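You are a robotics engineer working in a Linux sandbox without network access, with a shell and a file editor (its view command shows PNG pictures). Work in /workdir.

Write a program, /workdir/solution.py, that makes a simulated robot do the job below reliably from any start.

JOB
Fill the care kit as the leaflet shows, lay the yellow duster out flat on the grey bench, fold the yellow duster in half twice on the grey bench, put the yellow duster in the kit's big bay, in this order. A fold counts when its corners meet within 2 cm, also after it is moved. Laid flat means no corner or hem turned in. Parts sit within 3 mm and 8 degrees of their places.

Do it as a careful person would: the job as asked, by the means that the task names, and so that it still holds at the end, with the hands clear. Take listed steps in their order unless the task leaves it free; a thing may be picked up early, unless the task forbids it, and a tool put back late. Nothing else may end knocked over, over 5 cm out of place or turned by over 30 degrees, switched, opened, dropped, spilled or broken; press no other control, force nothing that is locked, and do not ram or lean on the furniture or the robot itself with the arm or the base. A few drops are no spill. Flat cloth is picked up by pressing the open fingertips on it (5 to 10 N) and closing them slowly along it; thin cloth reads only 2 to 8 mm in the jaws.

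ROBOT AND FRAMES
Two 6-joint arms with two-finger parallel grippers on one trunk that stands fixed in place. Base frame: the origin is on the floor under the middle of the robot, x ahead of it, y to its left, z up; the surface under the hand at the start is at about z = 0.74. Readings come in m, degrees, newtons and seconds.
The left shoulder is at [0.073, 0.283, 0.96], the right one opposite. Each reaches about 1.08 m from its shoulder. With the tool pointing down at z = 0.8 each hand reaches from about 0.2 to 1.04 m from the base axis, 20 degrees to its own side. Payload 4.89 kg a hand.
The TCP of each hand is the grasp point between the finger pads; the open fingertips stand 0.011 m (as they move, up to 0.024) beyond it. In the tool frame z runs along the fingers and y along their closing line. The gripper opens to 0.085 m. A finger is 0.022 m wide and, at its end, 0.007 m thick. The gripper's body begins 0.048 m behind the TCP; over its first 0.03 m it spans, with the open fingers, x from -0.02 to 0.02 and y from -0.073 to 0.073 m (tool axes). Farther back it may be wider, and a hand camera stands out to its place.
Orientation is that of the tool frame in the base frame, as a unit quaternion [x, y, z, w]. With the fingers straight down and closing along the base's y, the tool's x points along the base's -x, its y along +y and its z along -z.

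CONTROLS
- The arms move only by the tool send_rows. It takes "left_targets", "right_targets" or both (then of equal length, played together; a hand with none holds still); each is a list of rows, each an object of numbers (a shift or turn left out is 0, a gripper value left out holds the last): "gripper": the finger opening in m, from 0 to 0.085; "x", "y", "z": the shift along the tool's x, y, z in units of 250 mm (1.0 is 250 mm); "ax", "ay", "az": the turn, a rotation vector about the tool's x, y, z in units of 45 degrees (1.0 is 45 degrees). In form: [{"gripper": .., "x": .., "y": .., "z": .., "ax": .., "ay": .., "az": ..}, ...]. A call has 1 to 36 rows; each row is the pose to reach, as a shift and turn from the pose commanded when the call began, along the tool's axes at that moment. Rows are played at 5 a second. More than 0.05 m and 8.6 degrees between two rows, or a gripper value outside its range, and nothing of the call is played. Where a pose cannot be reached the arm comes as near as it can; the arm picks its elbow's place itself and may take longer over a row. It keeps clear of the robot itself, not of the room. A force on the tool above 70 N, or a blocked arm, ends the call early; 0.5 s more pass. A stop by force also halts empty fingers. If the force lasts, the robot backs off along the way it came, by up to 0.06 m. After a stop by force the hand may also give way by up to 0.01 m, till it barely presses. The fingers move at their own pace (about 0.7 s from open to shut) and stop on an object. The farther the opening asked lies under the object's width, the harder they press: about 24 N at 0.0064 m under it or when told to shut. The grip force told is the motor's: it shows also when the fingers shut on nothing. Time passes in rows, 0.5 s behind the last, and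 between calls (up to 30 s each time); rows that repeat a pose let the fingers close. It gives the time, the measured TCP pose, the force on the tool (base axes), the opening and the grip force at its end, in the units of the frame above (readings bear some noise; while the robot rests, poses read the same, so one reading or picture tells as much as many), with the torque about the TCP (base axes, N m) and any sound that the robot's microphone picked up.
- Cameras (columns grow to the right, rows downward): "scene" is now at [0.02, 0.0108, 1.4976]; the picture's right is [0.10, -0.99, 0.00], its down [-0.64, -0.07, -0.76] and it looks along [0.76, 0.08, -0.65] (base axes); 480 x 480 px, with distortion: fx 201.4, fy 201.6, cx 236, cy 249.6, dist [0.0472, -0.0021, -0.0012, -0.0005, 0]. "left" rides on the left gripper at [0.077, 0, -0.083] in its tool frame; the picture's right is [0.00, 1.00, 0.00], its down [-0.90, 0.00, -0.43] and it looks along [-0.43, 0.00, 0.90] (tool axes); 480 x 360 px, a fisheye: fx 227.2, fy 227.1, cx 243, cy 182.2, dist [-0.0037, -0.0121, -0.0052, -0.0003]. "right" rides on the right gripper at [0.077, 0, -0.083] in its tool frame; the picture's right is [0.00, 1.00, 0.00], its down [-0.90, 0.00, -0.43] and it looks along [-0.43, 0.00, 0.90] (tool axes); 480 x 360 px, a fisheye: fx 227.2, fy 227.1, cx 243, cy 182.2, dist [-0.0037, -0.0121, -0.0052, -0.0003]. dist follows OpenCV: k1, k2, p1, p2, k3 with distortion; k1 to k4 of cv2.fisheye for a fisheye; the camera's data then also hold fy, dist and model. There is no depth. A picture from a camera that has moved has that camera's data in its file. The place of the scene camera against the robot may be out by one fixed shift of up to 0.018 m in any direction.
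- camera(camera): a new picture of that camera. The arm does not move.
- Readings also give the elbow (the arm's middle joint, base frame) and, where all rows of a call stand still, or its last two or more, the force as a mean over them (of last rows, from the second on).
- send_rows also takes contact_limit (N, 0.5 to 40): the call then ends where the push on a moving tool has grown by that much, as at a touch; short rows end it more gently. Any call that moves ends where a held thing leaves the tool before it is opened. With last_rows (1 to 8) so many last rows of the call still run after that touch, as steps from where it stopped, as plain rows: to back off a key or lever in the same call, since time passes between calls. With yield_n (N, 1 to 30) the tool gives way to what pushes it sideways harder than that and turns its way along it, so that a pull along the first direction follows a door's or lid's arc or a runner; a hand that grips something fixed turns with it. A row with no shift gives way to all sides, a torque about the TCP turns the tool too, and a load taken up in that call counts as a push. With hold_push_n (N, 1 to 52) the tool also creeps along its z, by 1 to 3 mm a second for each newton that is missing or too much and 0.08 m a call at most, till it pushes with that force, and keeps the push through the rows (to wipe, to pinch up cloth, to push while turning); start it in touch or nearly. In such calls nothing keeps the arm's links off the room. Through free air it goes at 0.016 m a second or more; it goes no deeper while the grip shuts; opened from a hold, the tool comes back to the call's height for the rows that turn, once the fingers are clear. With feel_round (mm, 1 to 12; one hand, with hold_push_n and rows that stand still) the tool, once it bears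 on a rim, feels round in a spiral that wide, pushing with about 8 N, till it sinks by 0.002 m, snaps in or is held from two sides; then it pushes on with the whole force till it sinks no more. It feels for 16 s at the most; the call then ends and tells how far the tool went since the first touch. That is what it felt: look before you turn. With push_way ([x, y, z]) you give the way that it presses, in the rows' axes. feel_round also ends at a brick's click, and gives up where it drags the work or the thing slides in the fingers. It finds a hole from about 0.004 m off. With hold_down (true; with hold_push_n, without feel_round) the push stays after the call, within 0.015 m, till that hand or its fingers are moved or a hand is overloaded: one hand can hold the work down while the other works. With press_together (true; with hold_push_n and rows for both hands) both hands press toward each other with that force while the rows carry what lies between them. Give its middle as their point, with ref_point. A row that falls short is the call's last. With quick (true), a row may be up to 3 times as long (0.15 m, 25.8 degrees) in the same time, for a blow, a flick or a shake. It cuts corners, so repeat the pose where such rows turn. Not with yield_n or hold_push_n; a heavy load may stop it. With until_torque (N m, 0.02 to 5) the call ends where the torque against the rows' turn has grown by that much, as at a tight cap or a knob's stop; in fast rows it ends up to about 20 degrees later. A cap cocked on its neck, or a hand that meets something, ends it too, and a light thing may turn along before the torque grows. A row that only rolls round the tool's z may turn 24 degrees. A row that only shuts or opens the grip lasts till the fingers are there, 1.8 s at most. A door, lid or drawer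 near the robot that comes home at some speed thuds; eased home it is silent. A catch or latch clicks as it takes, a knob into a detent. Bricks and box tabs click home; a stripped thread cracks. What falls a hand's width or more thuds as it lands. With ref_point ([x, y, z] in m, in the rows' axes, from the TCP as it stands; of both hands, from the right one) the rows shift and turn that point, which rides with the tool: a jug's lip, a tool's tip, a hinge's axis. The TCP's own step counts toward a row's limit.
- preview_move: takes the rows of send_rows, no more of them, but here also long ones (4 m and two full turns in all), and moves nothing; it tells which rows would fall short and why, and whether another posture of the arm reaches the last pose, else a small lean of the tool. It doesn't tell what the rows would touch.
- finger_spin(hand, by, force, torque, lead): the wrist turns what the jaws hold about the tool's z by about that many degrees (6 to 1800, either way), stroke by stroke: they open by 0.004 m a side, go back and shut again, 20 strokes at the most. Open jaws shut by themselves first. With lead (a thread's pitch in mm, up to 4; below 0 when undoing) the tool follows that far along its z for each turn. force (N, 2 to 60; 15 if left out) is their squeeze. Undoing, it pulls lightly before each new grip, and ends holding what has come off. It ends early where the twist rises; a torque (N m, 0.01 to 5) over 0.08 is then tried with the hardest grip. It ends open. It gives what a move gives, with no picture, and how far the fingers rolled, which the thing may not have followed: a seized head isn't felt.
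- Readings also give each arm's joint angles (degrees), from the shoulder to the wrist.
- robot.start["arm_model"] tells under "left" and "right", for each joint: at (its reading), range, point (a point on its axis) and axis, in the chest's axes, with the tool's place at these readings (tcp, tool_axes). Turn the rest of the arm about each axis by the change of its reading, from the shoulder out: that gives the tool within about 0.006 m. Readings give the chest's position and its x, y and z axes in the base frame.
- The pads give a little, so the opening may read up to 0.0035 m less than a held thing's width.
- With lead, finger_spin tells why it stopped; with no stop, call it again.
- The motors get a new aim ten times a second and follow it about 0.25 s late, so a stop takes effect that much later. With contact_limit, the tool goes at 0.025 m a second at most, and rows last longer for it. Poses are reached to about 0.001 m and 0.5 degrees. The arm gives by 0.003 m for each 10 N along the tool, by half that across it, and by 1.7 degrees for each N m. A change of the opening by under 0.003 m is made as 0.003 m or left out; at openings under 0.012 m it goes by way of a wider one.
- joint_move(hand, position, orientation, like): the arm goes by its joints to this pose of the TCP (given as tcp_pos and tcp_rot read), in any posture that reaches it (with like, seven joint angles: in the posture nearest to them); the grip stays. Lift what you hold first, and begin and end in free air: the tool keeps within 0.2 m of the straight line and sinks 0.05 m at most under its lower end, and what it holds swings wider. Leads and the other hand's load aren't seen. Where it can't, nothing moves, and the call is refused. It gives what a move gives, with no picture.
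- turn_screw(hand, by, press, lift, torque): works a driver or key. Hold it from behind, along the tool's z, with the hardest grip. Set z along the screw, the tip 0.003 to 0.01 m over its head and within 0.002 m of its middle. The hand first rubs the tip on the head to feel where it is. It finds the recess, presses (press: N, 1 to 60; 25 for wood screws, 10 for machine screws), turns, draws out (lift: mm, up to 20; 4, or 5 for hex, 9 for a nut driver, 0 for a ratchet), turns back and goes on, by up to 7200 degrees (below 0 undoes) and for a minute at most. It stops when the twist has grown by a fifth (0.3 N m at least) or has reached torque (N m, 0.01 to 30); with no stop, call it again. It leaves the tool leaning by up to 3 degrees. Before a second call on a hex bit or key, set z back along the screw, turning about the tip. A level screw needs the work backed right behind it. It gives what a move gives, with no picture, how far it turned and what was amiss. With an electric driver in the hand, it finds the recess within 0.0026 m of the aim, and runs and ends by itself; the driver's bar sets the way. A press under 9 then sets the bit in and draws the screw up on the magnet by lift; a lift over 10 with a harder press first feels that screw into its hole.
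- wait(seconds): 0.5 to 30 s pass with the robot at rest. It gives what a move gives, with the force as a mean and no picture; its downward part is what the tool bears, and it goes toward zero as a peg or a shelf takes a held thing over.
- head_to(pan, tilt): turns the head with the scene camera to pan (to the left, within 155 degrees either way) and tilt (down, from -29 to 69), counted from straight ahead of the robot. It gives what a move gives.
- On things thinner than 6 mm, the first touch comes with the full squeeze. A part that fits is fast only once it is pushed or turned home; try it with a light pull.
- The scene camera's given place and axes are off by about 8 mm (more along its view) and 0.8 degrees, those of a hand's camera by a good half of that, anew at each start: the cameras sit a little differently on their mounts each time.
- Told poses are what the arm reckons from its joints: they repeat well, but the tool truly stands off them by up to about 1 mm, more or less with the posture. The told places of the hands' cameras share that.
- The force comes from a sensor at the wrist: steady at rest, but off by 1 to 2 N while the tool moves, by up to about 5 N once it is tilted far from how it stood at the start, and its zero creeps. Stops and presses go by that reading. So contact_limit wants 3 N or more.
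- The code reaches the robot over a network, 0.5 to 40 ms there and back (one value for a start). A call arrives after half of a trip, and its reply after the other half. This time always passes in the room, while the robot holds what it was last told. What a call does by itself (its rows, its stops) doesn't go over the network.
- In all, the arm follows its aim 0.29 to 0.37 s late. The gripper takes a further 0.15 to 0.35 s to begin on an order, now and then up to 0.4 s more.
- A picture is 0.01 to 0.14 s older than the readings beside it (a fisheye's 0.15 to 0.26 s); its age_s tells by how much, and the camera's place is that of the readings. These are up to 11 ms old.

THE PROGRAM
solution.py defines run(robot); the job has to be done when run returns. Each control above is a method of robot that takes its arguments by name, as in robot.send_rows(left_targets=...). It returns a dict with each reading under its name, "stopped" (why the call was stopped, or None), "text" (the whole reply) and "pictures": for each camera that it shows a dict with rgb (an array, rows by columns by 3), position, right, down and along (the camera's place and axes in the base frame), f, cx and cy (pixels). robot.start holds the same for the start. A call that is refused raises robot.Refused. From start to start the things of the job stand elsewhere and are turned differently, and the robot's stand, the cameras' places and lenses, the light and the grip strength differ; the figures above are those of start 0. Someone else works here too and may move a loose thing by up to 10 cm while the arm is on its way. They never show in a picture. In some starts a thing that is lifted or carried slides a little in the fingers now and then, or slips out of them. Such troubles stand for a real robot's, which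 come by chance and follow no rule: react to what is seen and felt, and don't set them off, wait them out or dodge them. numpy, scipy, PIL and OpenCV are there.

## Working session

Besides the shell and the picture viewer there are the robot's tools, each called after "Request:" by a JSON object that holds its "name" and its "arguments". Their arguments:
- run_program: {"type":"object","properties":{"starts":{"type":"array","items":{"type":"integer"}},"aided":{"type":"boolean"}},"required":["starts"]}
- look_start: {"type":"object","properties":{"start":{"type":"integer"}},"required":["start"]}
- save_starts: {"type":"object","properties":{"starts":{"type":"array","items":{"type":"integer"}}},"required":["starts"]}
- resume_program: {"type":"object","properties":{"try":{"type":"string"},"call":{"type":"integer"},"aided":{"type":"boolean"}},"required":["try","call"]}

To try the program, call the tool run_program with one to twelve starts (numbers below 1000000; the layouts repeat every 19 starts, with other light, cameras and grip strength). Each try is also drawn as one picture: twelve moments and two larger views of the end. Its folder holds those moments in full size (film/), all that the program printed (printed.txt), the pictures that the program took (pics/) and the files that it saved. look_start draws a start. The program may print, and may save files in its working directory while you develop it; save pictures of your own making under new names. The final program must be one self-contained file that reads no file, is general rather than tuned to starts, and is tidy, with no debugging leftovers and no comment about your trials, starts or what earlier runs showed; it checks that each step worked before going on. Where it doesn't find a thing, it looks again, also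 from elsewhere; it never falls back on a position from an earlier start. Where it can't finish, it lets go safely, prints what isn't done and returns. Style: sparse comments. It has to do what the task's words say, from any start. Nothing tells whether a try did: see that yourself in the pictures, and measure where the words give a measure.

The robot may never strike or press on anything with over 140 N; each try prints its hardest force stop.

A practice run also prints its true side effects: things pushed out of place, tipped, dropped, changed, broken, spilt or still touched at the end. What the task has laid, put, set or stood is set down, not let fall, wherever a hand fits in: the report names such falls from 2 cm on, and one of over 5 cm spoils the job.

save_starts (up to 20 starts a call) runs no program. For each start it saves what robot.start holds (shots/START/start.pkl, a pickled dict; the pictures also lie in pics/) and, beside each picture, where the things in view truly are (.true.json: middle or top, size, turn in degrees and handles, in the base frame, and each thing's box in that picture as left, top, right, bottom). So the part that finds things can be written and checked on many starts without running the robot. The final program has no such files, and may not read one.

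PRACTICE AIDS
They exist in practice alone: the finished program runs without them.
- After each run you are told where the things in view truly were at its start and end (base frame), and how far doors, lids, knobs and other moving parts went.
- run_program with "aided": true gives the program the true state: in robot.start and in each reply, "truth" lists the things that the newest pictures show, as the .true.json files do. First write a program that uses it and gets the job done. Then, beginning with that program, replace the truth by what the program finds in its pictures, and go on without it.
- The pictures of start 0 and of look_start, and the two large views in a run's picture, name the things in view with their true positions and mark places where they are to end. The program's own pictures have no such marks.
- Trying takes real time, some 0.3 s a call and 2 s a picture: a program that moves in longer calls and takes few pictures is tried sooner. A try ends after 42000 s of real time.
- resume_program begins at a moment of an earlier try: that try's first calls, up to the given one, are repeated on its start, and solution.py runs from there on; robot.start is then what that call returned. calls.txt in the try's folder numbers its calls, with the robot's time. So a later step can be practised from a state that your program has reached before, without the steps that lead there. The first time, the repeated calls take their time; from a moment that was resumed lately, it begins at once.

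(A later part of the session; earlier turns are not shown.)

```bash
cd /workdir && wc -l src/*.py && cat src/c2_duster.py
```

```text
  386 src/a_base.py
   79 src/b1_fit.py
  198 src/b2_parts.py
  123 src/b3_tray.py
  179 src/b4_scene.py
  390 src/b5_kit.py
  131 src/c1_outline.py
  415 src/c2_duster.py
   25 src/d_run.py
 1926 total


# ---------------------------------------------------------------- spreading, folding and stowing the duster

def pose(arm, tip, yaw, lean=0):
    """The hand's pose with its shut fingertips at this place, its wrist ahead by lean, as far as its reach allows."""
    R = arm.leaning(tip + TIP * UP, turn([0, 1, 0], lean) @ down(yaw), 0.022)
    return tip - TIP * R[:, 2], R


def scooping(arm, tip, opening, dip, way=90):
    """The hand's pose and opening with its near fingertip at this place, lower than the far one by the angle dip."""
    R = turn(toward(way), -dip) @ down(way - 90 - 90 * arm.sign)
    return tip - fingertip(opening) * R[:, 2] + arm.sign * opening / 2 * R[:, 1], R, opening


class Duster:
    def __init__(self, scene):
        self.scene, self.rig = scene, scene.rig
        self.arms = self.rig.arms
        self.front = self.y = None
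        self.last, self.missed, self.loose, self.drags = np.zeros(3), [], 0, 0

    def begin(self):
        scene = self.scene
        self.front, self.y = scene.front, scene.tray.p[1] - 0.305
        scene.duster = np.zeros((0, 3))
        scene.update()

    def pack(self, kit):
        for _ in range(4):
            try:
                self.begin()
                self.turn_round(self.fold_again(self.fold(self.spread())))
                kit.inspect()
                self.scene.update()
                return self.stow()
            except Trouble as trouble:
                print("duster:", trouble)
                self.let_go()
        raise Trouble("the duster is not folded and in its bay")

    def lookout(self):
        return {arm: (*pose(arm, at([self.front + 0.17, self.y + arm.sign * 0.145], 1.02), -90 * arm.sign), OPEN)
                for arm in self.arms}

    def bare(self, grid):
        """Where nothing but the duster is yellow."""
        tray = self.scene.tray
        parts = (tray.outside(grid.xy) < 0.003) & (tray.local(grid.xy)[..., 0] > BAY[1, 0] + 0.008)
        return (grid.xy[..., 0] > self.front + 0.001) & ~parts & ~self.scene.leaflet.screens(grid.xy)

    def outline(self, views, right, left, z):
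        grid = Grid([self.front - 0.02, self.y - right], [self.front + 0.55, self.y + left], 0.001)
        return Outline(views, grid, self.bare(grid), z)

    def look(self, z=BENCH + 0.002):
        def raised(arm, height, aside):
            p = at(arm.p + [0, aside * arm.sign, 0], max(arm.p[2], height))
            return p, arm.leaning(p, arm.R, 0.012)

        self.rig.move({arm: [raised(arm, 0.88, 0.01), raised(arm, 0.97, 0.05), goal]
                       for arm, goal in self.lookout().items()}, rest=3)
        return self.outline([self.rig.look(arm) for arm in self.arms], 0.38, 0.44, z)

    def seek(self):
        """Looks for it all over the bench."""
        views = []
        for y in 0.35, 0, -0.35, -0.6:
            place = at([self.front + 0.17, self.y + y], 0)
            views += self.scene.views(self.scene.nearest(place), [(place, yaw, 0.3) for yaw in (-70, 70)])
        try:
            return self.outline(views, 0.7, 0.62, BENCH + 0.008)
        except Trouble:
            raise Lost("the duster is nowhere to be seen") from None

    def standing(self, arm, place, yaw, opening, tilt=np.eye(3)):
        """The pose with open fingertips just above this place; for reach it leans only about the closing line."""
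        for pitch in sorted(range(-30, 31, 3), key=abs):
            R = tilt @ down(yaw, pitch)
            p = at(place, self.scene.level(place) + 0.009 + 0.011 * abs(R[2, 0])) - fingertip(opening) * R[:, 2]
            if arm.reaches(p - 0.03 * R[:, 2], R, 0.008):
                break
        return p, R

    def abreast(self, middle, z, apart, way, yaws, lean=0):
        """Both hands' poses about this middle; way is the heading from the right one to the left one."""
        return {arm: pose(arm, at(middle, z) + arm.sign * apart / 2 * toward(way), way + yaws[arm], lean)
                for arm in self.arms}

    def approach(self, spots, opening):
        """The way from where the hands are down to these poses."""
        def above(arm, height, aside):
            p = spots[arm][0] + [0, aside * arm.sign, height]
            return p, arm.leaning(p, spots[arm][1], 0.012), opening

        return [{arm: (arm.p, arm.R) for arm in spots}, {arm: above(arm, 0.16, 0.07) for arm in spots},
                {arm: above(arm, 0.1, 0) for arm in spots}, spots]

    def clearance(self, spots, route, opening=PINCH):
        """The least room on the way to these poses and along the route; below 0 if the hands cannot go there."""
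        if any(self.scene.headroom(p, R, opening) < 0.002 or p[0] < self.front + 0.012 or
               any(norm(p - miss) < 0.015 for miss in self.missed) for p, R in spots.values()):
            return -1
        least, route = 0.03, self.approach(spots, opening) + route
        for k, (start, goal) in enumerate(zip(route, route[1:])):
            ways = {arm: arm.between(start[arm], goal[arm]) for arm in goal}
            angle = max(angle for angle, _ in ways.values())
            count = max(angle / 20, *(norm(goal[arm][0] - start[arm][0]) / 0.04 for arm in goal))
            for s in np.linspace(0, 1, 2 + int(count))[1:]:
                poses = {arm: way(s) for arm, (_, way) in ways.items()}
                if k > 2 and angle > 150 or not all(arm.reaches(*poses[arm], 0.003) for arm in poses):
                    return -1
                least = min(least, self.rig.gap(poses) - 0.018,
                            *(self.scene.room(arm, *poses[arm], opening)[0] - 0.002 for arm in poses))
                if least < 0:
                    return least
        return least

    def follow(self, route, speed=0.15, rest=0):
        self.rig.move({arm: [step[arm] for step in route] for arm in route[0]}, speed, rest)

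    def descend(self, spots, opening):
        self.follow(self.approach(spots, opening)[1:-1], 0.2, 1)
        self.follow([spots], 0.06, 1)

    def press(self, arms, opening):
        """Bears on the cloth with some ten newtons."""
        self.rig.play({arm: [(arm.p, arm.R, opening)] * 12 for arm in arms}, hold_push_n=8)
        self.rig.move({arm: [(arm.p - UP * np.clip(0.0003 * (10 - arm.force[2]), 0, 0.002),)] for arm in arms})

    def gather(self, spots):
        """Presses the open fingertips on the cloth and shuts them."""
        self.descend(spots, PINCH)
        grips = [PINCH] * 9 + [0.034, 0.024, 0.014, 0, 0, 0]
        self.rig.play({arm: [(arm.p, arm.R, grip) for grip in grips] for arm in spots}, hold_push_n=7)
        self.lift(spots)

    def lift(self, spots):
        self.rig.move({arm: [(arm.p + 0.012 * UP, None, 0)] for arm in spots}, 0.05, 1)
        empty = [spots[arm][0] for arm in spots if arm.width < 0.0012]
        self.missed = self.missed + empty if empty else []
        if empty:
            raise Trouble("the fingers did not get hold of it")

    def release(self, sweep=None):
        arms = [arm for arm in self.arms if arm.grip == 0]
        self.rig.move({arm: [(None, None, 0.04)] for arm in arms}, rest=1)
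        if sweep:
            self.follow(sweep, 0.05)
        self.rise(arms)

    def slip_off(self, route):
        """Opens the jaws while going on, so that the finger on the top layer does not push that back."""
        steps = (0, 0.012), (1 / 3, 0.024), (2 / 3, 0.036), (1, 0.036), (1, 0.036)
        self.rig.play({arm: [(arm.p + s * (p - arm.p), R, grip) for s, grip in steps] for arm, (p, R) in route[0].items()})
        self.follow(route[1:], 0.05)
        self.rise(self.arms)

    def rise(self, arms, height=0.04):
        self.rig.move({arm: [(arm.p + height * UP, arm.leaning(arm.p + height * UP, arm.R, 0.008))] for arm in arms}, 0.1)

    def let_go(self):
        """Frees the hands; if it still hangs from one, that one lays it on the bench."""
        self.rig.settle(*self.arms)
        holders = [arm for arm in self.arms if arm.grip == 0 and arm.width > 0.001 and arm.p[2] > BENCH + 0.07]
        holder = max(holders, key=lambda arm: arm.width, default=None)
        for arm in self.arms:
            if arm.grip == 0 and arm is not holder:
                self.rig.go(arm, grip=PINCH, rest=1)
        if holder:
            other = self.rig.other(holder)
            p = at(other.p + [0, 0.1 * other.sign, 0], max(other.p[2], 0.95))
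            self.rig.go(other, p, other.leaning(p, other.R, 0.012))
            self.scene.park(other)
            self.trail(holder, self.trail_route(holder, holder.p, holder.yaw()))
        for arm in self.arms:
            if arm.p[2] < BENCH + 0.06:
                self.rise([arm], 0.06)

    def spread(self):
        """Lifts it and drags it out over the bench, until it lies flat."""
        best = stalled = 0
        for _ in range(14):
            try:
                outline = self.look()
            except Trouble as trouble:
                print("duster:", trouble)
                outline, stalled = self.seek(), 2
            if outline.is_flat(np.interp(self.drags, [3, 9], [0, 0.005])):
                return outline
            self.drags += outline.area > 0.92
            stalled = stalled + 1 if stalled > 1 or outline.area < min(best + 0.04, 0.6) else 0
            best = max(best, outline.area)
            try:
                plan = stalled < 2 and self.choose_drag(outline)
                self.last = np.zeros(3)
                if plan:
                    self.drag_out(*plan)
                else:
                    best = stalled = 0
                    self.unfurl(outline)
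            except Trouble as trouble:
                print("duster:", trouble)
                self.let_go()
        raise Trouble("it does not come to lie flat")

    def trail_route(self, arm, place, yaw):
        """Straight up, and then down aslant across the bench."""
        near, far = (at([self.front + x, self.y + arm.sign * y], z) for x, y, z in ((0.05, -0.15, 1.16), (0.27, 0.1, 0.765)))
        return [{arm: pose(arm, tip, yaw)} for tip in (
            at(place, max(place[2], 0.86)), at(place, 1.16) + 0.3 * at(near - place, 0), near,
            0.2 * near + 0.8 * far - 0.03 * UP, far, at(far, BENCH + 0.008))]

    def trail(self, arm, route):
        self.follow(route[:3], 0.15, 4)
        self.follow(route[3:], 0.12, 1)
        self.release()

    def unfurl(self, outline):
        """Hangs it from one hand, and lays it out again."""
        for arm in sorted(self.arms, key=lambda arm: -arm.sign * (outline.middle[1] - self.y / 2)):
            self.scene.park(self.rig.other(arm))
            self.scene.travel(arm, *self.lookout()[arm])
            for (place, way), side in itertools.product(outline.singles(), (90, -90)):
                spots = {arm: self.standing(arm, place, heading(way) + side, PINCH)}
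                route = self.trail_route(arm, place, heading(way) + side)
                if self.clearance(spots, route) > 0:
                    self.gather(spots)
                    return self.trail(arm, route)
        self.missed = []
        raise Trouble("no hand finds a place to take it by")

    def drag_route(self, apart, yaws, away):
        y = self.y - max(apart / 2 - 0.138, 0)
        steps = ([(0.06, 1.11), (-0.025, 1.11), (-0.025, 0.855), (0.1, 0.8), (0.28, 0.772), (0.27, 0.745)] if away else
                 [(0.3, 1.075), (0.355, 1.035), (0.3, 0.985), (0.11, 0.8), (0.075, 0.772), (0.085, 0.745)])
        return [self.abreast([self.front + x, y], z, apart, 90, yaws) for x, z in steps]

    def choose_drag(self, outline):
        for places, inward, hem in outline.pairs(self.last)[:12]:
            plans = []
            for (p, q), *turns in itertools.product((places, places[::-1]), (-180, 0), (0, -180)):
                way, apart, yaws = heading(p - q), norm(p - q), dict(zip(self.arms, turns))
                away = not hem or inward @ toward(way - 90) < 0
                spots = {arm: self.standing(arm, place, way + yaws[arm], PINCH) for arm, place in zip(self.arms, (p, q))}
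                lifted = [self.abreast((p + q) / 2, z, apart, way, yaws) for z in (0.82, 0.92)]
                if abs(wrap(way - 90)) < 125:
                    room = self.clearance(spots, lifted + self.drag_route(apart, yaws, away))
                    plans.append((min(room, 0.01) + 0.004 * away * (room > 0) - 1e-5 * abs(wrap(way - 90)), room,
                                  spots, lifted, apart, yaws, away))
            best = max(plans, key=lambda plan: plan[0])
            if best[1] > 0:
                return best[2:]
        return None

    def drag_out(self, spots, lifted, apart, yaws, away):
        self.gather(spots)
        self.follow([*lifted, self.drag_route(apart, yaws, away)[0]], rest=3)
        self.rig.move({arm: [(arm.p + [0, arm.sign * (0.44 - apart) / 2, 0],)] for arm in self.arms}, contact_limit=3)
        self.rig.settle(*self.arms)
        apart = max(norm(self.arms[0].p - self.arms[1].p) - 0.018, apart - 0.003)
        self.rig.move({arm: [(None, None, 0)] for arm in self.arms})
        if min(arm.width for arm in self.arms) < 0.001:
            raise Trouble("it slipped out of the fingers")
        route = self.drag_route(apart, yaws, away)
        self.follow(route[:2], 0.13, 4)
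        self.follow(route[2:-1], 0.13, 1)
        self.follow(route[-1:], 0.05)
        self.last = toward(0 if away else 180)
        self.smooth(self.last)

    def smooth(self, way):
        """Opens the fingertips pressed on the pleats that they made, and strokes the corners outward."""
        steps = [(0, 0, 0)] * 6 + [(grip / 2, 0, grip) for grip in np.arange(0.012, 0.045, 0.004)]
        steps += [(0.022 + 0.015 * s, 0.006 * s, PINCH) for s in np.linspace(0, 1.2, 7).clip(0, 1)]
        self.rig.play({arm: [(arm.p + ahead * way + [0, aside * arm.sign, 0], arm.R, grip) for ahead, aside, grip in steps]
                       for arm in self.arms}, hold_push_n=4)
        self.rise(self.arms)

    def fold(self, outline):
        """Lifts it by the middles of two hems, so that it hangs in half, and lays it down sideways."""
        a, b, c, d = outline.corners()
        near, far = (outline.points[np.argmin(norm(outline.points - middle))] for middle in ((a + b) / 2, (c + d) / 2))
        along = unit(far - near)
        places = near + 0.014 * along, far - 0.014 * along
        apart, plans = norm(far - near) - 0.028, []
        for y in sorted(self.y + np.linspace(-0.09, 0.09, 7), key=abs):
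            side = 1 if y > self.y - 0.02 else -1
            for (p, q), *turns in itertools.product((places, places[::-1]), (0, 180), (0, 180)):
                way, yaws = heading(p - q), dict(zip(self.arms, turns))
                swung = 180 * (abs(way) > 90)
                # The half that comes to lie on top takes the shorter way, and so gets a little less.
                p, q = np.array([p, q]) - side * 0.003 * toward(way - swung + 90)
                spots = {arm: self.standing(arm, place, way + yaws[arm], PINCH) for arm, place in zip(self.arms, (p, q))}
                route = [self.abreast((p + q) / 2, z, apart, way, yaws) for z in (0.8, 0.925)]
                route += [self.abreast([self.front + 0.175, y + side * s], z, apart, swung, yaws)
                          for s, z in ((-0.19, 0.925), (-0.19, 0.886), (-0.07, 0.859), (0.055, 0.76), (0.07, 0.755),
                                       (0.07, 0.751), (0.1, 0.751))]
                plans.append((self.clearance(spots, route), spots, route))
            room, spots, route = max(plans, key=lambda plan: plan[0])
            if room > 0.008:
                break
        if room < 0:
            raise Trouble("the hands have no room for the first fold")
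        self.gather(spots)
        self.follow(route[:4], 0.12, 3)
        self.follow(route[4:-1], 0.1)
        self.release(route[-1:])
        self.loose = -side
        outline = self.look(BENCH + 0.004)
        self.check(outline, SIDE)
        return outline

    def check(self, outline, length, tolerance=0.014):
        if not outline.whole or abs(outline.sides() - 0.004 - [SIDE / 2, length] * 2).max() > tolerance:
            raise Trouble("its corners do not meet")

    def scoop(self, outline, layers):
        """Draws its near edge out over the bench's, where the near fingers lift all layers into the jaws."""
        a, b, c, d = outline.corners()
        apart, way = norm(a - b) - 0.032, heading(a - b)
        middle = at((a + b) / 2 - 0.016 * toward(way - 90), BENCH + 0.009)
        spots = {arm: scooping(arm, middle + arm.sign * apart / 2 * toward(way), 0.056, 0, way)[:2] for arm in self.arms}
        if self.clearance(spots, []) < 0:
            raise Trouble("the hands have no room at its near edge")
        self.descend(spots, 0.056)
        edge = at([self.front - TRIM, middle[1]], BENCH)

        def step(ahead, high, opening, dip):
            return {arm: scooping(arm, edge + [ahead, arm.sign * apart / 2, high], opening, dip) for arm in self.arms}

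        def play(table):
            steps = [step(*row) for a, b in zip(table, table[1:]) for row in np.linspace(a, b, 5)[1:]]
            self.rig.play({arm: [step[arm] for step in steps] for arm in self.arms})

        for more in 0, 0.004, 0.008:
            table = SCOOP - np.outer([1, 1, 1, 0.5, 0, 0, 0, 0, 0, 0], [more, 0, 0, 0])
            self.press(self.arms, 0.056)
            self.follow([{arm: (at(p, arm.p[2]), R) for arm, (p, R, _) in step(*table[0]).items()}], 0.04)
            self.follow([step(*table[0])], 0.05)
            play(table)
            self.lift(spots)
            if self.holds(layers):
                return edge, apart, OVERHANG + more + FLANGE
            self.follow([step(*table[-1])], 0.05)
            play(table[[9, 8, 7, 5]])
            self.follow([step(*table[0])], 0.05)
        raise Trouble("the fingers do not get all its layers")

    def holds(self, layers):
        return min(arm.width for arm in self.arms) > 0.0008 + layers * LAYER

    def carry(self, middle, apart, steps, way=90):
        """The route of both hands with a scooped edge; the steps are (ahead of this middle, height, lean)."""
        yaws = dict(zip(self.arms, (-180, 0)))
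        return [self.abreast(middle + ahead * toward(way - 90), z, apart, way, yaws, lean) for ahead, z, lean in steps]

    def fold_again(self, outline):
        """Takes the near end over to the far one; the hands lean there, since a sharp bend would leave it standing."""
        edge, apart, bite = self.scoop(outline, 2)
        length = outline.sides()[1::2].mean() - bite + FLANGE
        self.follow(self.carry(edge, apart, [(0.05, 0.8, 0), (0.14, 0.855, 0)]), 0.08, 2)
        grid = Grid(edge + [length - 0.08, -0.13, 0], edge + [length + 0.03, 0.13, 0], 0.001)
        _, _, c, d = Outline([self.rig.look(arm) for arm in self.arms], grid, self.bare(grid), BENCH + 0.003).corners()
        if abs(norm(d - c) - SIDE / 2) > 0.02:
            raise Trouble("its far end does not lie flat")
        middle = (c + d) / 2 + self.loose * ((norm(d - c) - apart) / 2 - 0.012) * unit(d - c)
        for lean in 25, 18, 10, 0:
            steps = [(-0.036, 0.8), (-0.007, 0.773), (-0.004, 0.765), (0.017, 0.767), (0.04, 0.771)]
            route = self.carry(middle, apart, [(ahead - bite, z, lean) for ahead, z in steps], heading(d - c))
            if min(self.scene.room(arm, *route[-1][arm], 0.036)[0] for arm in self.arms) > 0.008:
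                break
        self.follow(route[:3], 0.06, 1)
        self.slip_off(route[3:])
        outline = self.look(BENCH + 0.007)
        self.check(outline, SIDE / 2)
        return outline

    def turn_round(self, outline):
        """Presses on its middle and swings it round, so that the open edge comes to the front."""
        a, b, c, d = outline.quad
        arm, yaw = self.rig.left, heading(a + d - b - c)
        self.scene.park(self.rig.right)
        spots = {arm: self.standing(arm, outline.middle, yaw, 0.075)}
        if self.clearance(spots, [], 0.075) < 0:
            raise Trouble("the hand has no room to turn it")
        self.descend(spots, 0.075)
        self.press([arm], 0.075)
        place = at([self.front + 0.12, np.clip(0, self.y - 0.07, self.y + 0.06)], arm.p[2])
        self.rig.move({arm: [(place,), (place, down(0)), (place, down(-90))]}, 0.05, 1)
        self.rig.play({arm: [(place + k * 0.008 * UP, arm.R, arm.grip) for k in range(1, 7)]})
        self.rise([arm], 0.1)

    def stow(self):
        """Takes it by its open edge, and lays it into the bay from the far side."""
        tray = self.scene.tray
        outline = self.look(BENCH + 0.007)
        self.check(outline, SIDE / 2)
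        edge, apart, bite = self.scoop(outline, 4)
        self.follow(self.carry(edge, apart, [(0.045, 0.82, 0), (0.12, 0.92, 0)]), 0.08)
        route = self.carry(tray.place((BAY[0, 0], 0), 0), apart, [
            (0.12, 0.92, 0), (0.18, 0.905, 0), (0.176, 0.9 - bite, 0), (0.075 + bite, 0.82, -12), (0.036 + bite, 0.782, -25),
            (0.026 + bite, 0.769, -25), (0.005 + bite, 0.774, -25), (0.015, 0.787, -25)], heading(tray.R[:, 1]))
        self.follow(route[:2], 0.1, 2)
        self.follow(route[2:6], 0.06, 1)
        self.slip_off(route[6:])
        self.follow([route[0]])
        self.scene.park(self.rig.right)
        views = self.scene.views(self.rig.left, [(tray.place((-0.02, 0), 0), 0, 0.25)])
        outline = self.outline(views, 0, 0.5, FLOOR + 0.007)
        self.check(outline, SIDE / 2, 0.028)
        corners = tray.local(outline.quad)
        if (corners < BAY[0] - 0.004).any() or (corners > BAY[1] + 0.004).any():
            raise Trouble("it does not lie inside the bay")
```

```bash
cd /workdir && cat src/c1_outline.py && cat src/d_run.py && cat dev/mk.sh && cat dev/exp31.py dev/clothlog.py dev/snaphooks.py dev/exp28.py dev/resumed.py
```

```text
# ---------------------------------------------------------------- seeing the duster

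SIDE, LAYER, PINCH, TIP = 0.313, 0.00052, 0.044, fingertip(0)
TRIM, OVERHANG, FLANGE = 0.012, 0.018, 0.012

# The near fingertip's way round the overhanging edge: ahead of the bench's edge, above its top, opening, dip.
# It lifts the drooping layers straight before it slides in under them.
SCOOP = np.array([(-0.034, 0.012, 0.056, 0), (-0.032, -0.006, 0.08, 18), (-0.022, -0.03, 0.08, 35),
                  (-0.008, -0.032, 0.08, 35), (-0.003, -0.014, 0.08, 35), (-0.003, 0.004, 0.076, 35),
                  (-0.003, 0.017, 0.058, 35), (0.003, 0.014, 0.038, 33), (0.007, 0.009, 0.019, 30), (0.009, 0.007, 0, 28)])


class Outline:
    """The duster from above; its points run anticlockwise, a millimetre apart."""

    def __init__(self, views, grid, allowed, z):
        yellow, seen = grid.mosaic(views, [view.yellow() for view in views], z)
        mask = cv2.morphologyEx(np.uint8((yellow > 0.5) & allowed), cv2.MORPH_OPEN, np.ones((7, 7)))
        contours = cv2.findContours(mask, cv2.RETR_EXTERNAL, cv2.CHAIN_APPROX_NONE)[0]
        contour = max(contours, key=cv2.contourArea, default=None)
        self.area = 0 if contour is None else cv2.contourArea(contour) * grid.cell ** 2 / SIDE ** 2
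        if self.area < 0.04:
            raise Trouble("the duster is not in sight")
        self.grid, self.mask = grid, cv2.drawContours(np.zeros_like(mask), [contour], 0, 1, -1)
        self.open = cv2.erode(np.uint8((seen > 0) & allowed), np.ones((5, 5)), borderValue=0)
        raw = gaussian_filter1d(grid.place(contour[:, 0, ::-1]), 1.5, axis=0, mode="wrap")
        raw = raw if cv2.contourArea(np.float32(raw), True) > 0 else raw[::-1]
        run = np.cumsum(norm(raw - np.roll(raw, 1, 0)))
        steps = np.arange(0, run[-1], 0.001)
        self.points = np.column_stack([*(np.interp(steps, run, v, period=run[-1]) for v in raw.T), np.full(len(steps), z)])
        self.middle = at(grid.xy[self.mask > 0].mean(0), z)
        self.whole = self.holds(self.points, self.open).all()
        self.quad = self.quadrangle()

    def holds(self, points, mask=None):
        index = (points[..., :2] - self.grid.low) / self.grid.cell
        return pick(self.mask if mask is None else mask, index[..., ::-1]) > 0

    def stretch(self, i, j):
        return np.roll(self.points, -i, 0)[:(j - i) % len(self.points) + 1]

    def angles(self, reach):
        """The inner angle at each point, between the points so many millimetres off."""
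        a, b = (np.roll(self.points, s * reach, 0) - self.points for s in (-1, 1))
        return np.degrees(np.arctan2(np.cross(a, b)[:, 2], (a * b).sum(1))) % 360

    def tips(self):
        """The outline's corners, each with a mark from 0 to 1 for looking like a corner of the cloth."""
        near, middling, far = map(self.angles, (14, 28, 55))
        tips = np.flatnonzero((middling == minimum_filter1d(middling, 41, mode="wrap")) & (middling < 150))
        return [(k, np.exp(-(max(near[k] - 104, 0) / 16) ** 2 - ((middling[k] - 95) / 17) ** 2 - ((far[k] - 92) / 22) ** 2))
                for k in tips]

    def quadrangle(self):
        """Where straight lines along its four sides meet; the first side is the one nearest to the robot."""
        yaw = wrap(cv2.minAreaRect(np.float32(self.points[:, :2]))[2], 90)
        ends = [np.argmax(self.points @ toward(yaw + way)) for way in (135, 225, 315, 45)]
        lines = []
        for i, j in zip(ends, np.roll(ends, -1)):
            side = self.stretch(i, j if j != i else j + 2)
            side = side[len(side) // 12:len(side) - len(side) // 12, :2]
            normal = np.linalg.svd(side - side.mean(0), full_matrices=False)[2][1]
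            lines.append([*normal, normal @ side.mean(0)])
        pairs = np.stack([np.roll(lines, 1, 0), lines], 1)
        return np.array([at(np.linalg.lstsq(pair[:, :2], pair[:, 2], rcond=None)[0], self.middle[2]) for pair in pairs])

    def corners(self):
        """The quadrangle's corners, each moved to where the edges run that are close to it."""
        corners = []
        for k, corner in enumerate(self.quad):
            ways = unit(self.quad[[(k + 1) % 4, k - 1]] - corner)
            normals = np.cross(UP, ways)
            along, aside = ways @ (self.points - corner).T, normals @ (self.points - corner).T
            close = (along > 0.01) & (along < 0.035) & (abs(aside) < np.minimum(along, 0.025))
            shifts = (aside * close).sum(1) / np.maximum(close.sum(1), 1)
            corners.append(corner + np.linalg.lstsq(normals, shifts, rcond=None)[0])
        return np.array(corners)

    def sides(self):
        return norm(np.roll(self.quad, -1, 0) - self.quad)

    def is_flat(self, creases):
        """Whether it shows in full size, with no hem tucked in and no corner more cut off than creases explain."""
        corners, hull = self.corners(), cv2.convexHull(np.float32(self.points[:, :2]))
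        dent = max(cv2.pointPolygonTest(hull, p[:2].tolist(), True) for p in self.points[::3])
        blunt, bent = (norm(self.points - ends[:, None]).min(1).max() for ends in (corners, self.quad))
        return (self.whole and norm(corners - np.roll(corners, 1, 0)).min() > SIDE - 0.008 - creases
                and dent < 0.0065 + creases / 2 and blunt < 0.009 + creases / 2 and bent < 0.014 + creases)

    def footing(self, tip, along, inward, hem):
        """Where to pinch it near this tip: both fingertips on the cloth, or at least astride of it."""
        a, b = (v.reshape(-1, 1) for v in np.meshgrid(np.arange(0.014, 0.1, 0.002), np.arange(-0.03, 0.07, 0.002)))
        places = tip + a * along + b * inward
        pads = places[:, None] + [0.009 * s * along + 0.027 * t * inward for s in (-1, 0, 1) for t in (-1, 1)]
        bare = 1 - self.holds(pads).mean(1) + 9 * ~self.holds(places)
        return places[np.argmin((a + abs(b - 0.03 * hem)).ravel() + (0.3 if hem else 0.04) * bare)]

    def pairs(self, last):
        """Pairs of places to lift it by, the best first, as (places, inward, whether along a hem)."""
        found = []
        for (i, first), (j, second) in itertools.permutations(self.tips(), 2):
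            a, b = self.points[[i, j]]
            length, along = norm(b - a), unit(b - a)
            inward = np.cross(UP, along)
            bulge = abs((self.stretch(i, j) - a) @ inward).max()
            straight = bulge < 0.016 and (max(first, second) > 0.25 or length > 0.26) or bulge < 0.04 and self.area > 0.6
            hem = (straight and self.area > 0.25 and 0.16 < length < SIDE + 0.02
                   and self.holds(self.stretch(i, j), self.open).mean() > 0.7)
            worth = 0.6 * min(length, 0.3) + 0.06 * (first + second) - 0.1 * (length > 0.35 and self.area > 0.36)
            if hem:
                handy = 0.3 * inward @ last if self.area < 0.8 else 0.2 * min(inward @ last, 0) - 0.4 * max(inward[0], 0)
                worth = 0.3 + (0.4 + first + second) * min(length / 0.3, 1) ** 3 * (1 + handy - 15 * bulge)
            if hem and self.area > 0.92 and length > 0.27:
                # Always the right-hand hem: each comes in its turn, and none is creased over and over.
                worth = length + np.interp(heading(inward), [-180, -90, 0, 90], [4.3, 4.5, 3.7, 6.5], period=360)
            if length > 0.13 and (hem or i < j):
                found.append((worth, (self.footing(a, along, inward, hem), self.footing(b, -along, inward, hem)), inward, hem))
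        return [option[1:] for option in sorted(found, key=lambda option: -option[0])]

    def singles(self):
        """Places for one hand, as (place, closing line): near its corners first, then farther in."""
        tips = [self.points[k] for k, _ in sorted(self.tips(), key=lambda tip: -tip[1])]
        places = []
        for depth, tip in itertools.product((0.04, 0.075), tips):
            near = self.points[norm(self.points - tip) < 0.04]
            inward = unit(near.mean(0) - tip)
            places.append((tip + depth * inward, inward))
        places += [(self.middle, toward(way)) for way in (0, 90)]
        return [(place, way) for place, way in places if self.holds(place)]


# ---------------------------------------------------------------- the job

def run(robot):
    rig = Rig(robot)
    scene = Scene(rig)
    kit, duster = Kit(scene), Duster(scene)
    steps = [("finding the things", scene.survey), ("filling the kit", kit.fill),
             ("spreading, folding and stowing the duster", lambda: duster.pack(kit)),
             ("checking the kit", kit.fill)]
    for k, (_, step) in enumerate(steps):
        try:
            step()
        except Exception as trouble:
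            print("Not done (%r): %s." % (trouble, "; ".join(name for name, _ in steps[k:])))
            break
    endings = [kit.abandon] if kit.held else [duster.let_go]
    if scene.leaflet:
        endings += [functools.partial(scene.park, arm) for arm in rig.arms]
    for ending in endings:
        try:
            ending()
        except Exception as trouble:
            print("While clearing the hands:", trouble)
#!/bin/bash
# dev build: sources + logging hooks + experiment
cd /workdir; (cat src/*.py; echo; echo "import sys; sys.path.insert(0,'/workdir/dev')"; for f in "$@"; do cat dev/$f; done) > solution.py; python3 -m py_compile solution.py && python3 -m pyflakes solution.py 2>/dev/null | grep -v "may be undefined\|unable to detect" | head
@quiet
def run(robot):
    spy=SPY[0]=Spy(robot); rig=Rig(spy); scene=Scene(rig); scene.survey()
    scene.parts={n:scene.tray.seated(n) for n in HOLES}
    d=Duster(scene); ck=d.check; d.begin(); h=d.holds
    def check(*a):
        try: ck(*a)
        except Trouble as t: say('CHECK FAILS',t)
    def holds(l):
        r=h(l)
        if not r: snap('missed')
        return r
    d.check=check; d.holds=holds
    hook(Duster,'slip_off',before=lambda s,*a:say('lean',[ang(a.R) for a in s.arms]))
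    try: d.turn_round(d.fold_again(d.fold(d.spread()))); d.stow(); say('ALL DONE')
    except Trouble as t:
        say('FAILED',t); d.let_go()
REC=[]
def pv(v): return (v.rgb,v.p,v.R,v.focal,v.middle,v.k,v.hand)
_oi=Outline.__init__
def oi(s,views,grid,allowed,z):
    t=SPY[0].duster(); sc=SC[0]
    REC.append(dict(n=SPY[0].n,views=[pv(v) for v in views],low=grid.low,shape=grid.shape,allowed=np.packbits(allowed),z=z,true=t,front=sc.front,tray=(sc.tray.p,heading(sc.tray.R[:,0])),stage=STAGE[0],last=DU[0].last))
    pickle.dump(REC,open('looks.pkl','wb'))
    _oi(s,views,grid,allowed,z)
    c=np.array(t[0]); d=norm(c[:,None]-c)
    say('LOOK',STAGE[0],'area %.2f'%s.area,'open',t[1],'whole',int(s.whole),'sides',mm(s.sides()),'flaw',[int(s.is_flat(0))],'true',mm([d[0,1],d[1,2],d[2,3],d[3,0],d[0,2],d[1,3]]),'top',t[2],'' if STAGE[0]=='spread' else '\n      CORNERS %s quad %s'%(np.round(c*1000).astype(int).tolist(),np.round(s.quad[:,:2]*1000).astype(int).tolist()))
Outline.__init__=oi
STAGE=['']; SC=[None]; DU=[None]
for nm in ('spread','fold','fold_again','turn_round','stow'): hook(Duster,nm,before=lambda s,*a,nm=nm:STAGE.__setitem__(0,nm))
hook(Duster,'__init__',before=lambda s,sc:(SC.__setitem__(0,sc),DU.__setitem__(0,s)))
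def _g(s,spots,*a):
    REC[-1]['spots']=[p+R[:,2]*0.02 for p,R in spots.values()]; pickle.dump(REC,open('looks.pkl','wb'))
hook(Duster,'gather',before=_g)
hook(Duster,'drag_out',before=lambda s,spots,l,apart,yaws,away:say('DRAG away',away,'apart %.3f'%apart,list(yaws.values()),[ang(R) for p,R in spots.values()]))
for nm in ('release','smooth'): hook(Duster,nm,before=lambda s,*a:say('  release apart %.3f'%norm(s.arms[0].p-s.arms[1].p),[a.width for a in s.arms]))
hook(Duster,'unfurl',before=lambda s,*a:say('UNFURL'))
_p=Rig.play
def p2(s,rows,**o):
    r=_p(s,rows,**o)
    if 'hold_push_n' in o and 'feel_round' not in o: say('  pinch z',np.array([a.tcp[2] for a in rows]),[a.width for a in rows],np.array([a.force for a in rows]).round(1).tolist())
    if r and not o: say('  SHORT',r,[(a.side,a.tcp,rows[a][-1][0],round(a.roll(a.tcp,a.axes)),np.degrees(norm(rotvec(a.axes.T@rows[a][-1][1]))).round()) for a in rows],'gap',s.gap({}))
    return r
Rig.play=p2
hook(Duster,'let_go',before=lambda s:say('  LETGO',[a.width for a in s.arms]))
NS=[0]
def snap(tag,cams=('left','right')):
    spy=SPY[0]; ims=[]
    for c in cams:
        rgb=np.asarray(spy.camera(camera=c)['pictures'][c]['rgb']); ims.append(rgb[::-1,::-1] if c!='scene' else rgb[60:420])
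    t=spy.duster(); c=np.array(t[0]); say('SNAP',tag,np.round(c*1000).astype(int).tolist(),t[1:],[a.width for a in DU[0].arms],[np.round((a.tcp+TIP*a.axes[:,2])*1000).astype(int).tolist() for a in DU[0].arms])
    im=np.ascontiguousarray(np.vstack(ims)[...,::-1]); cv2.putText(im,tag,(115,50),0,.6,(0,255,0),2); cv2.imwrite('snap%02d.png'%NS[0],im); NS[0]+=1
hook(Duster,'scoop',after=lambda s,r,*o:snap('scooped'))
hook(Duster,'slip_off',before=lambda s,*a:snap('laid'),after=lambda s,*a:snap('freed'))
from nextpar import nextpar
@quiet
def run(robot):
    global SCOOP,LEAN,LOW
    P=nextpar(); d=resumed(robot,P['run']); STAGE[0]='fold'
    LEAN=P.get('lean'); LOW=P.get('low',.746)
    if 't' in P: SCOOP=np.array(P['t'])
    h=d.holds
    def holds(l):
        r=h(l)
        if not r: snap('missed')
        return r
    d.holds=holds; ck=d.check
    def check(*a):
        try: ck(*a)
        except Trouble as t: say('CHECK FAILS',t)
    d.check=check
    if not P.get('packet'):
        o=d.look(BENCH+.004); t=np.array(SPY[0].duster()[0]); d.loose=1 if t[:,1].mean()>o.middle[1] else -1
        d.turn_round(d.fold_again(o))
    d.stow(); say('ALL DONE')
import re
def resumed(robot,run):
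    spy=SPY[0]=Spy(robot); rig=Rig(spy); sc=Scene(rig)
    l=[l for l in open(f'/workdir/runs/{run}/log.txt') if ' front ' in l][0]
    v=[np.array([float(x) for x in re.split(r'[, ]+',m.strip()) if x]) for m in re.findall(r'\[([-\d., ]+)\]',l)]
    sc.front=float(re.search(r'front (\S+)',l)[1]); sc.tray=Tray(v[0],0); sc.end=v[0][1]+.315
    sc.leaflet=Leaflet(v[1],float(re.search(r'leaflet \[.*?\] (\S+)',l)[1])); sc.board=Board([v[0][0],v[0][1]-.645],0)
    rig.left.mount[:]=v[-2]/1000; rig.right.mount[:]=v[-1]/1000; rig.left.parked=at([.42,min(.5,sc.end-.2)],1.02),down()
    sc.parts={n:sc.tray.seated(n) for n in HOLES}
    for a in rig.arms: a.grip=round(a.width,3) if a.width>.015 else 0
    d=Duster(sc); d.begin(); return d
```

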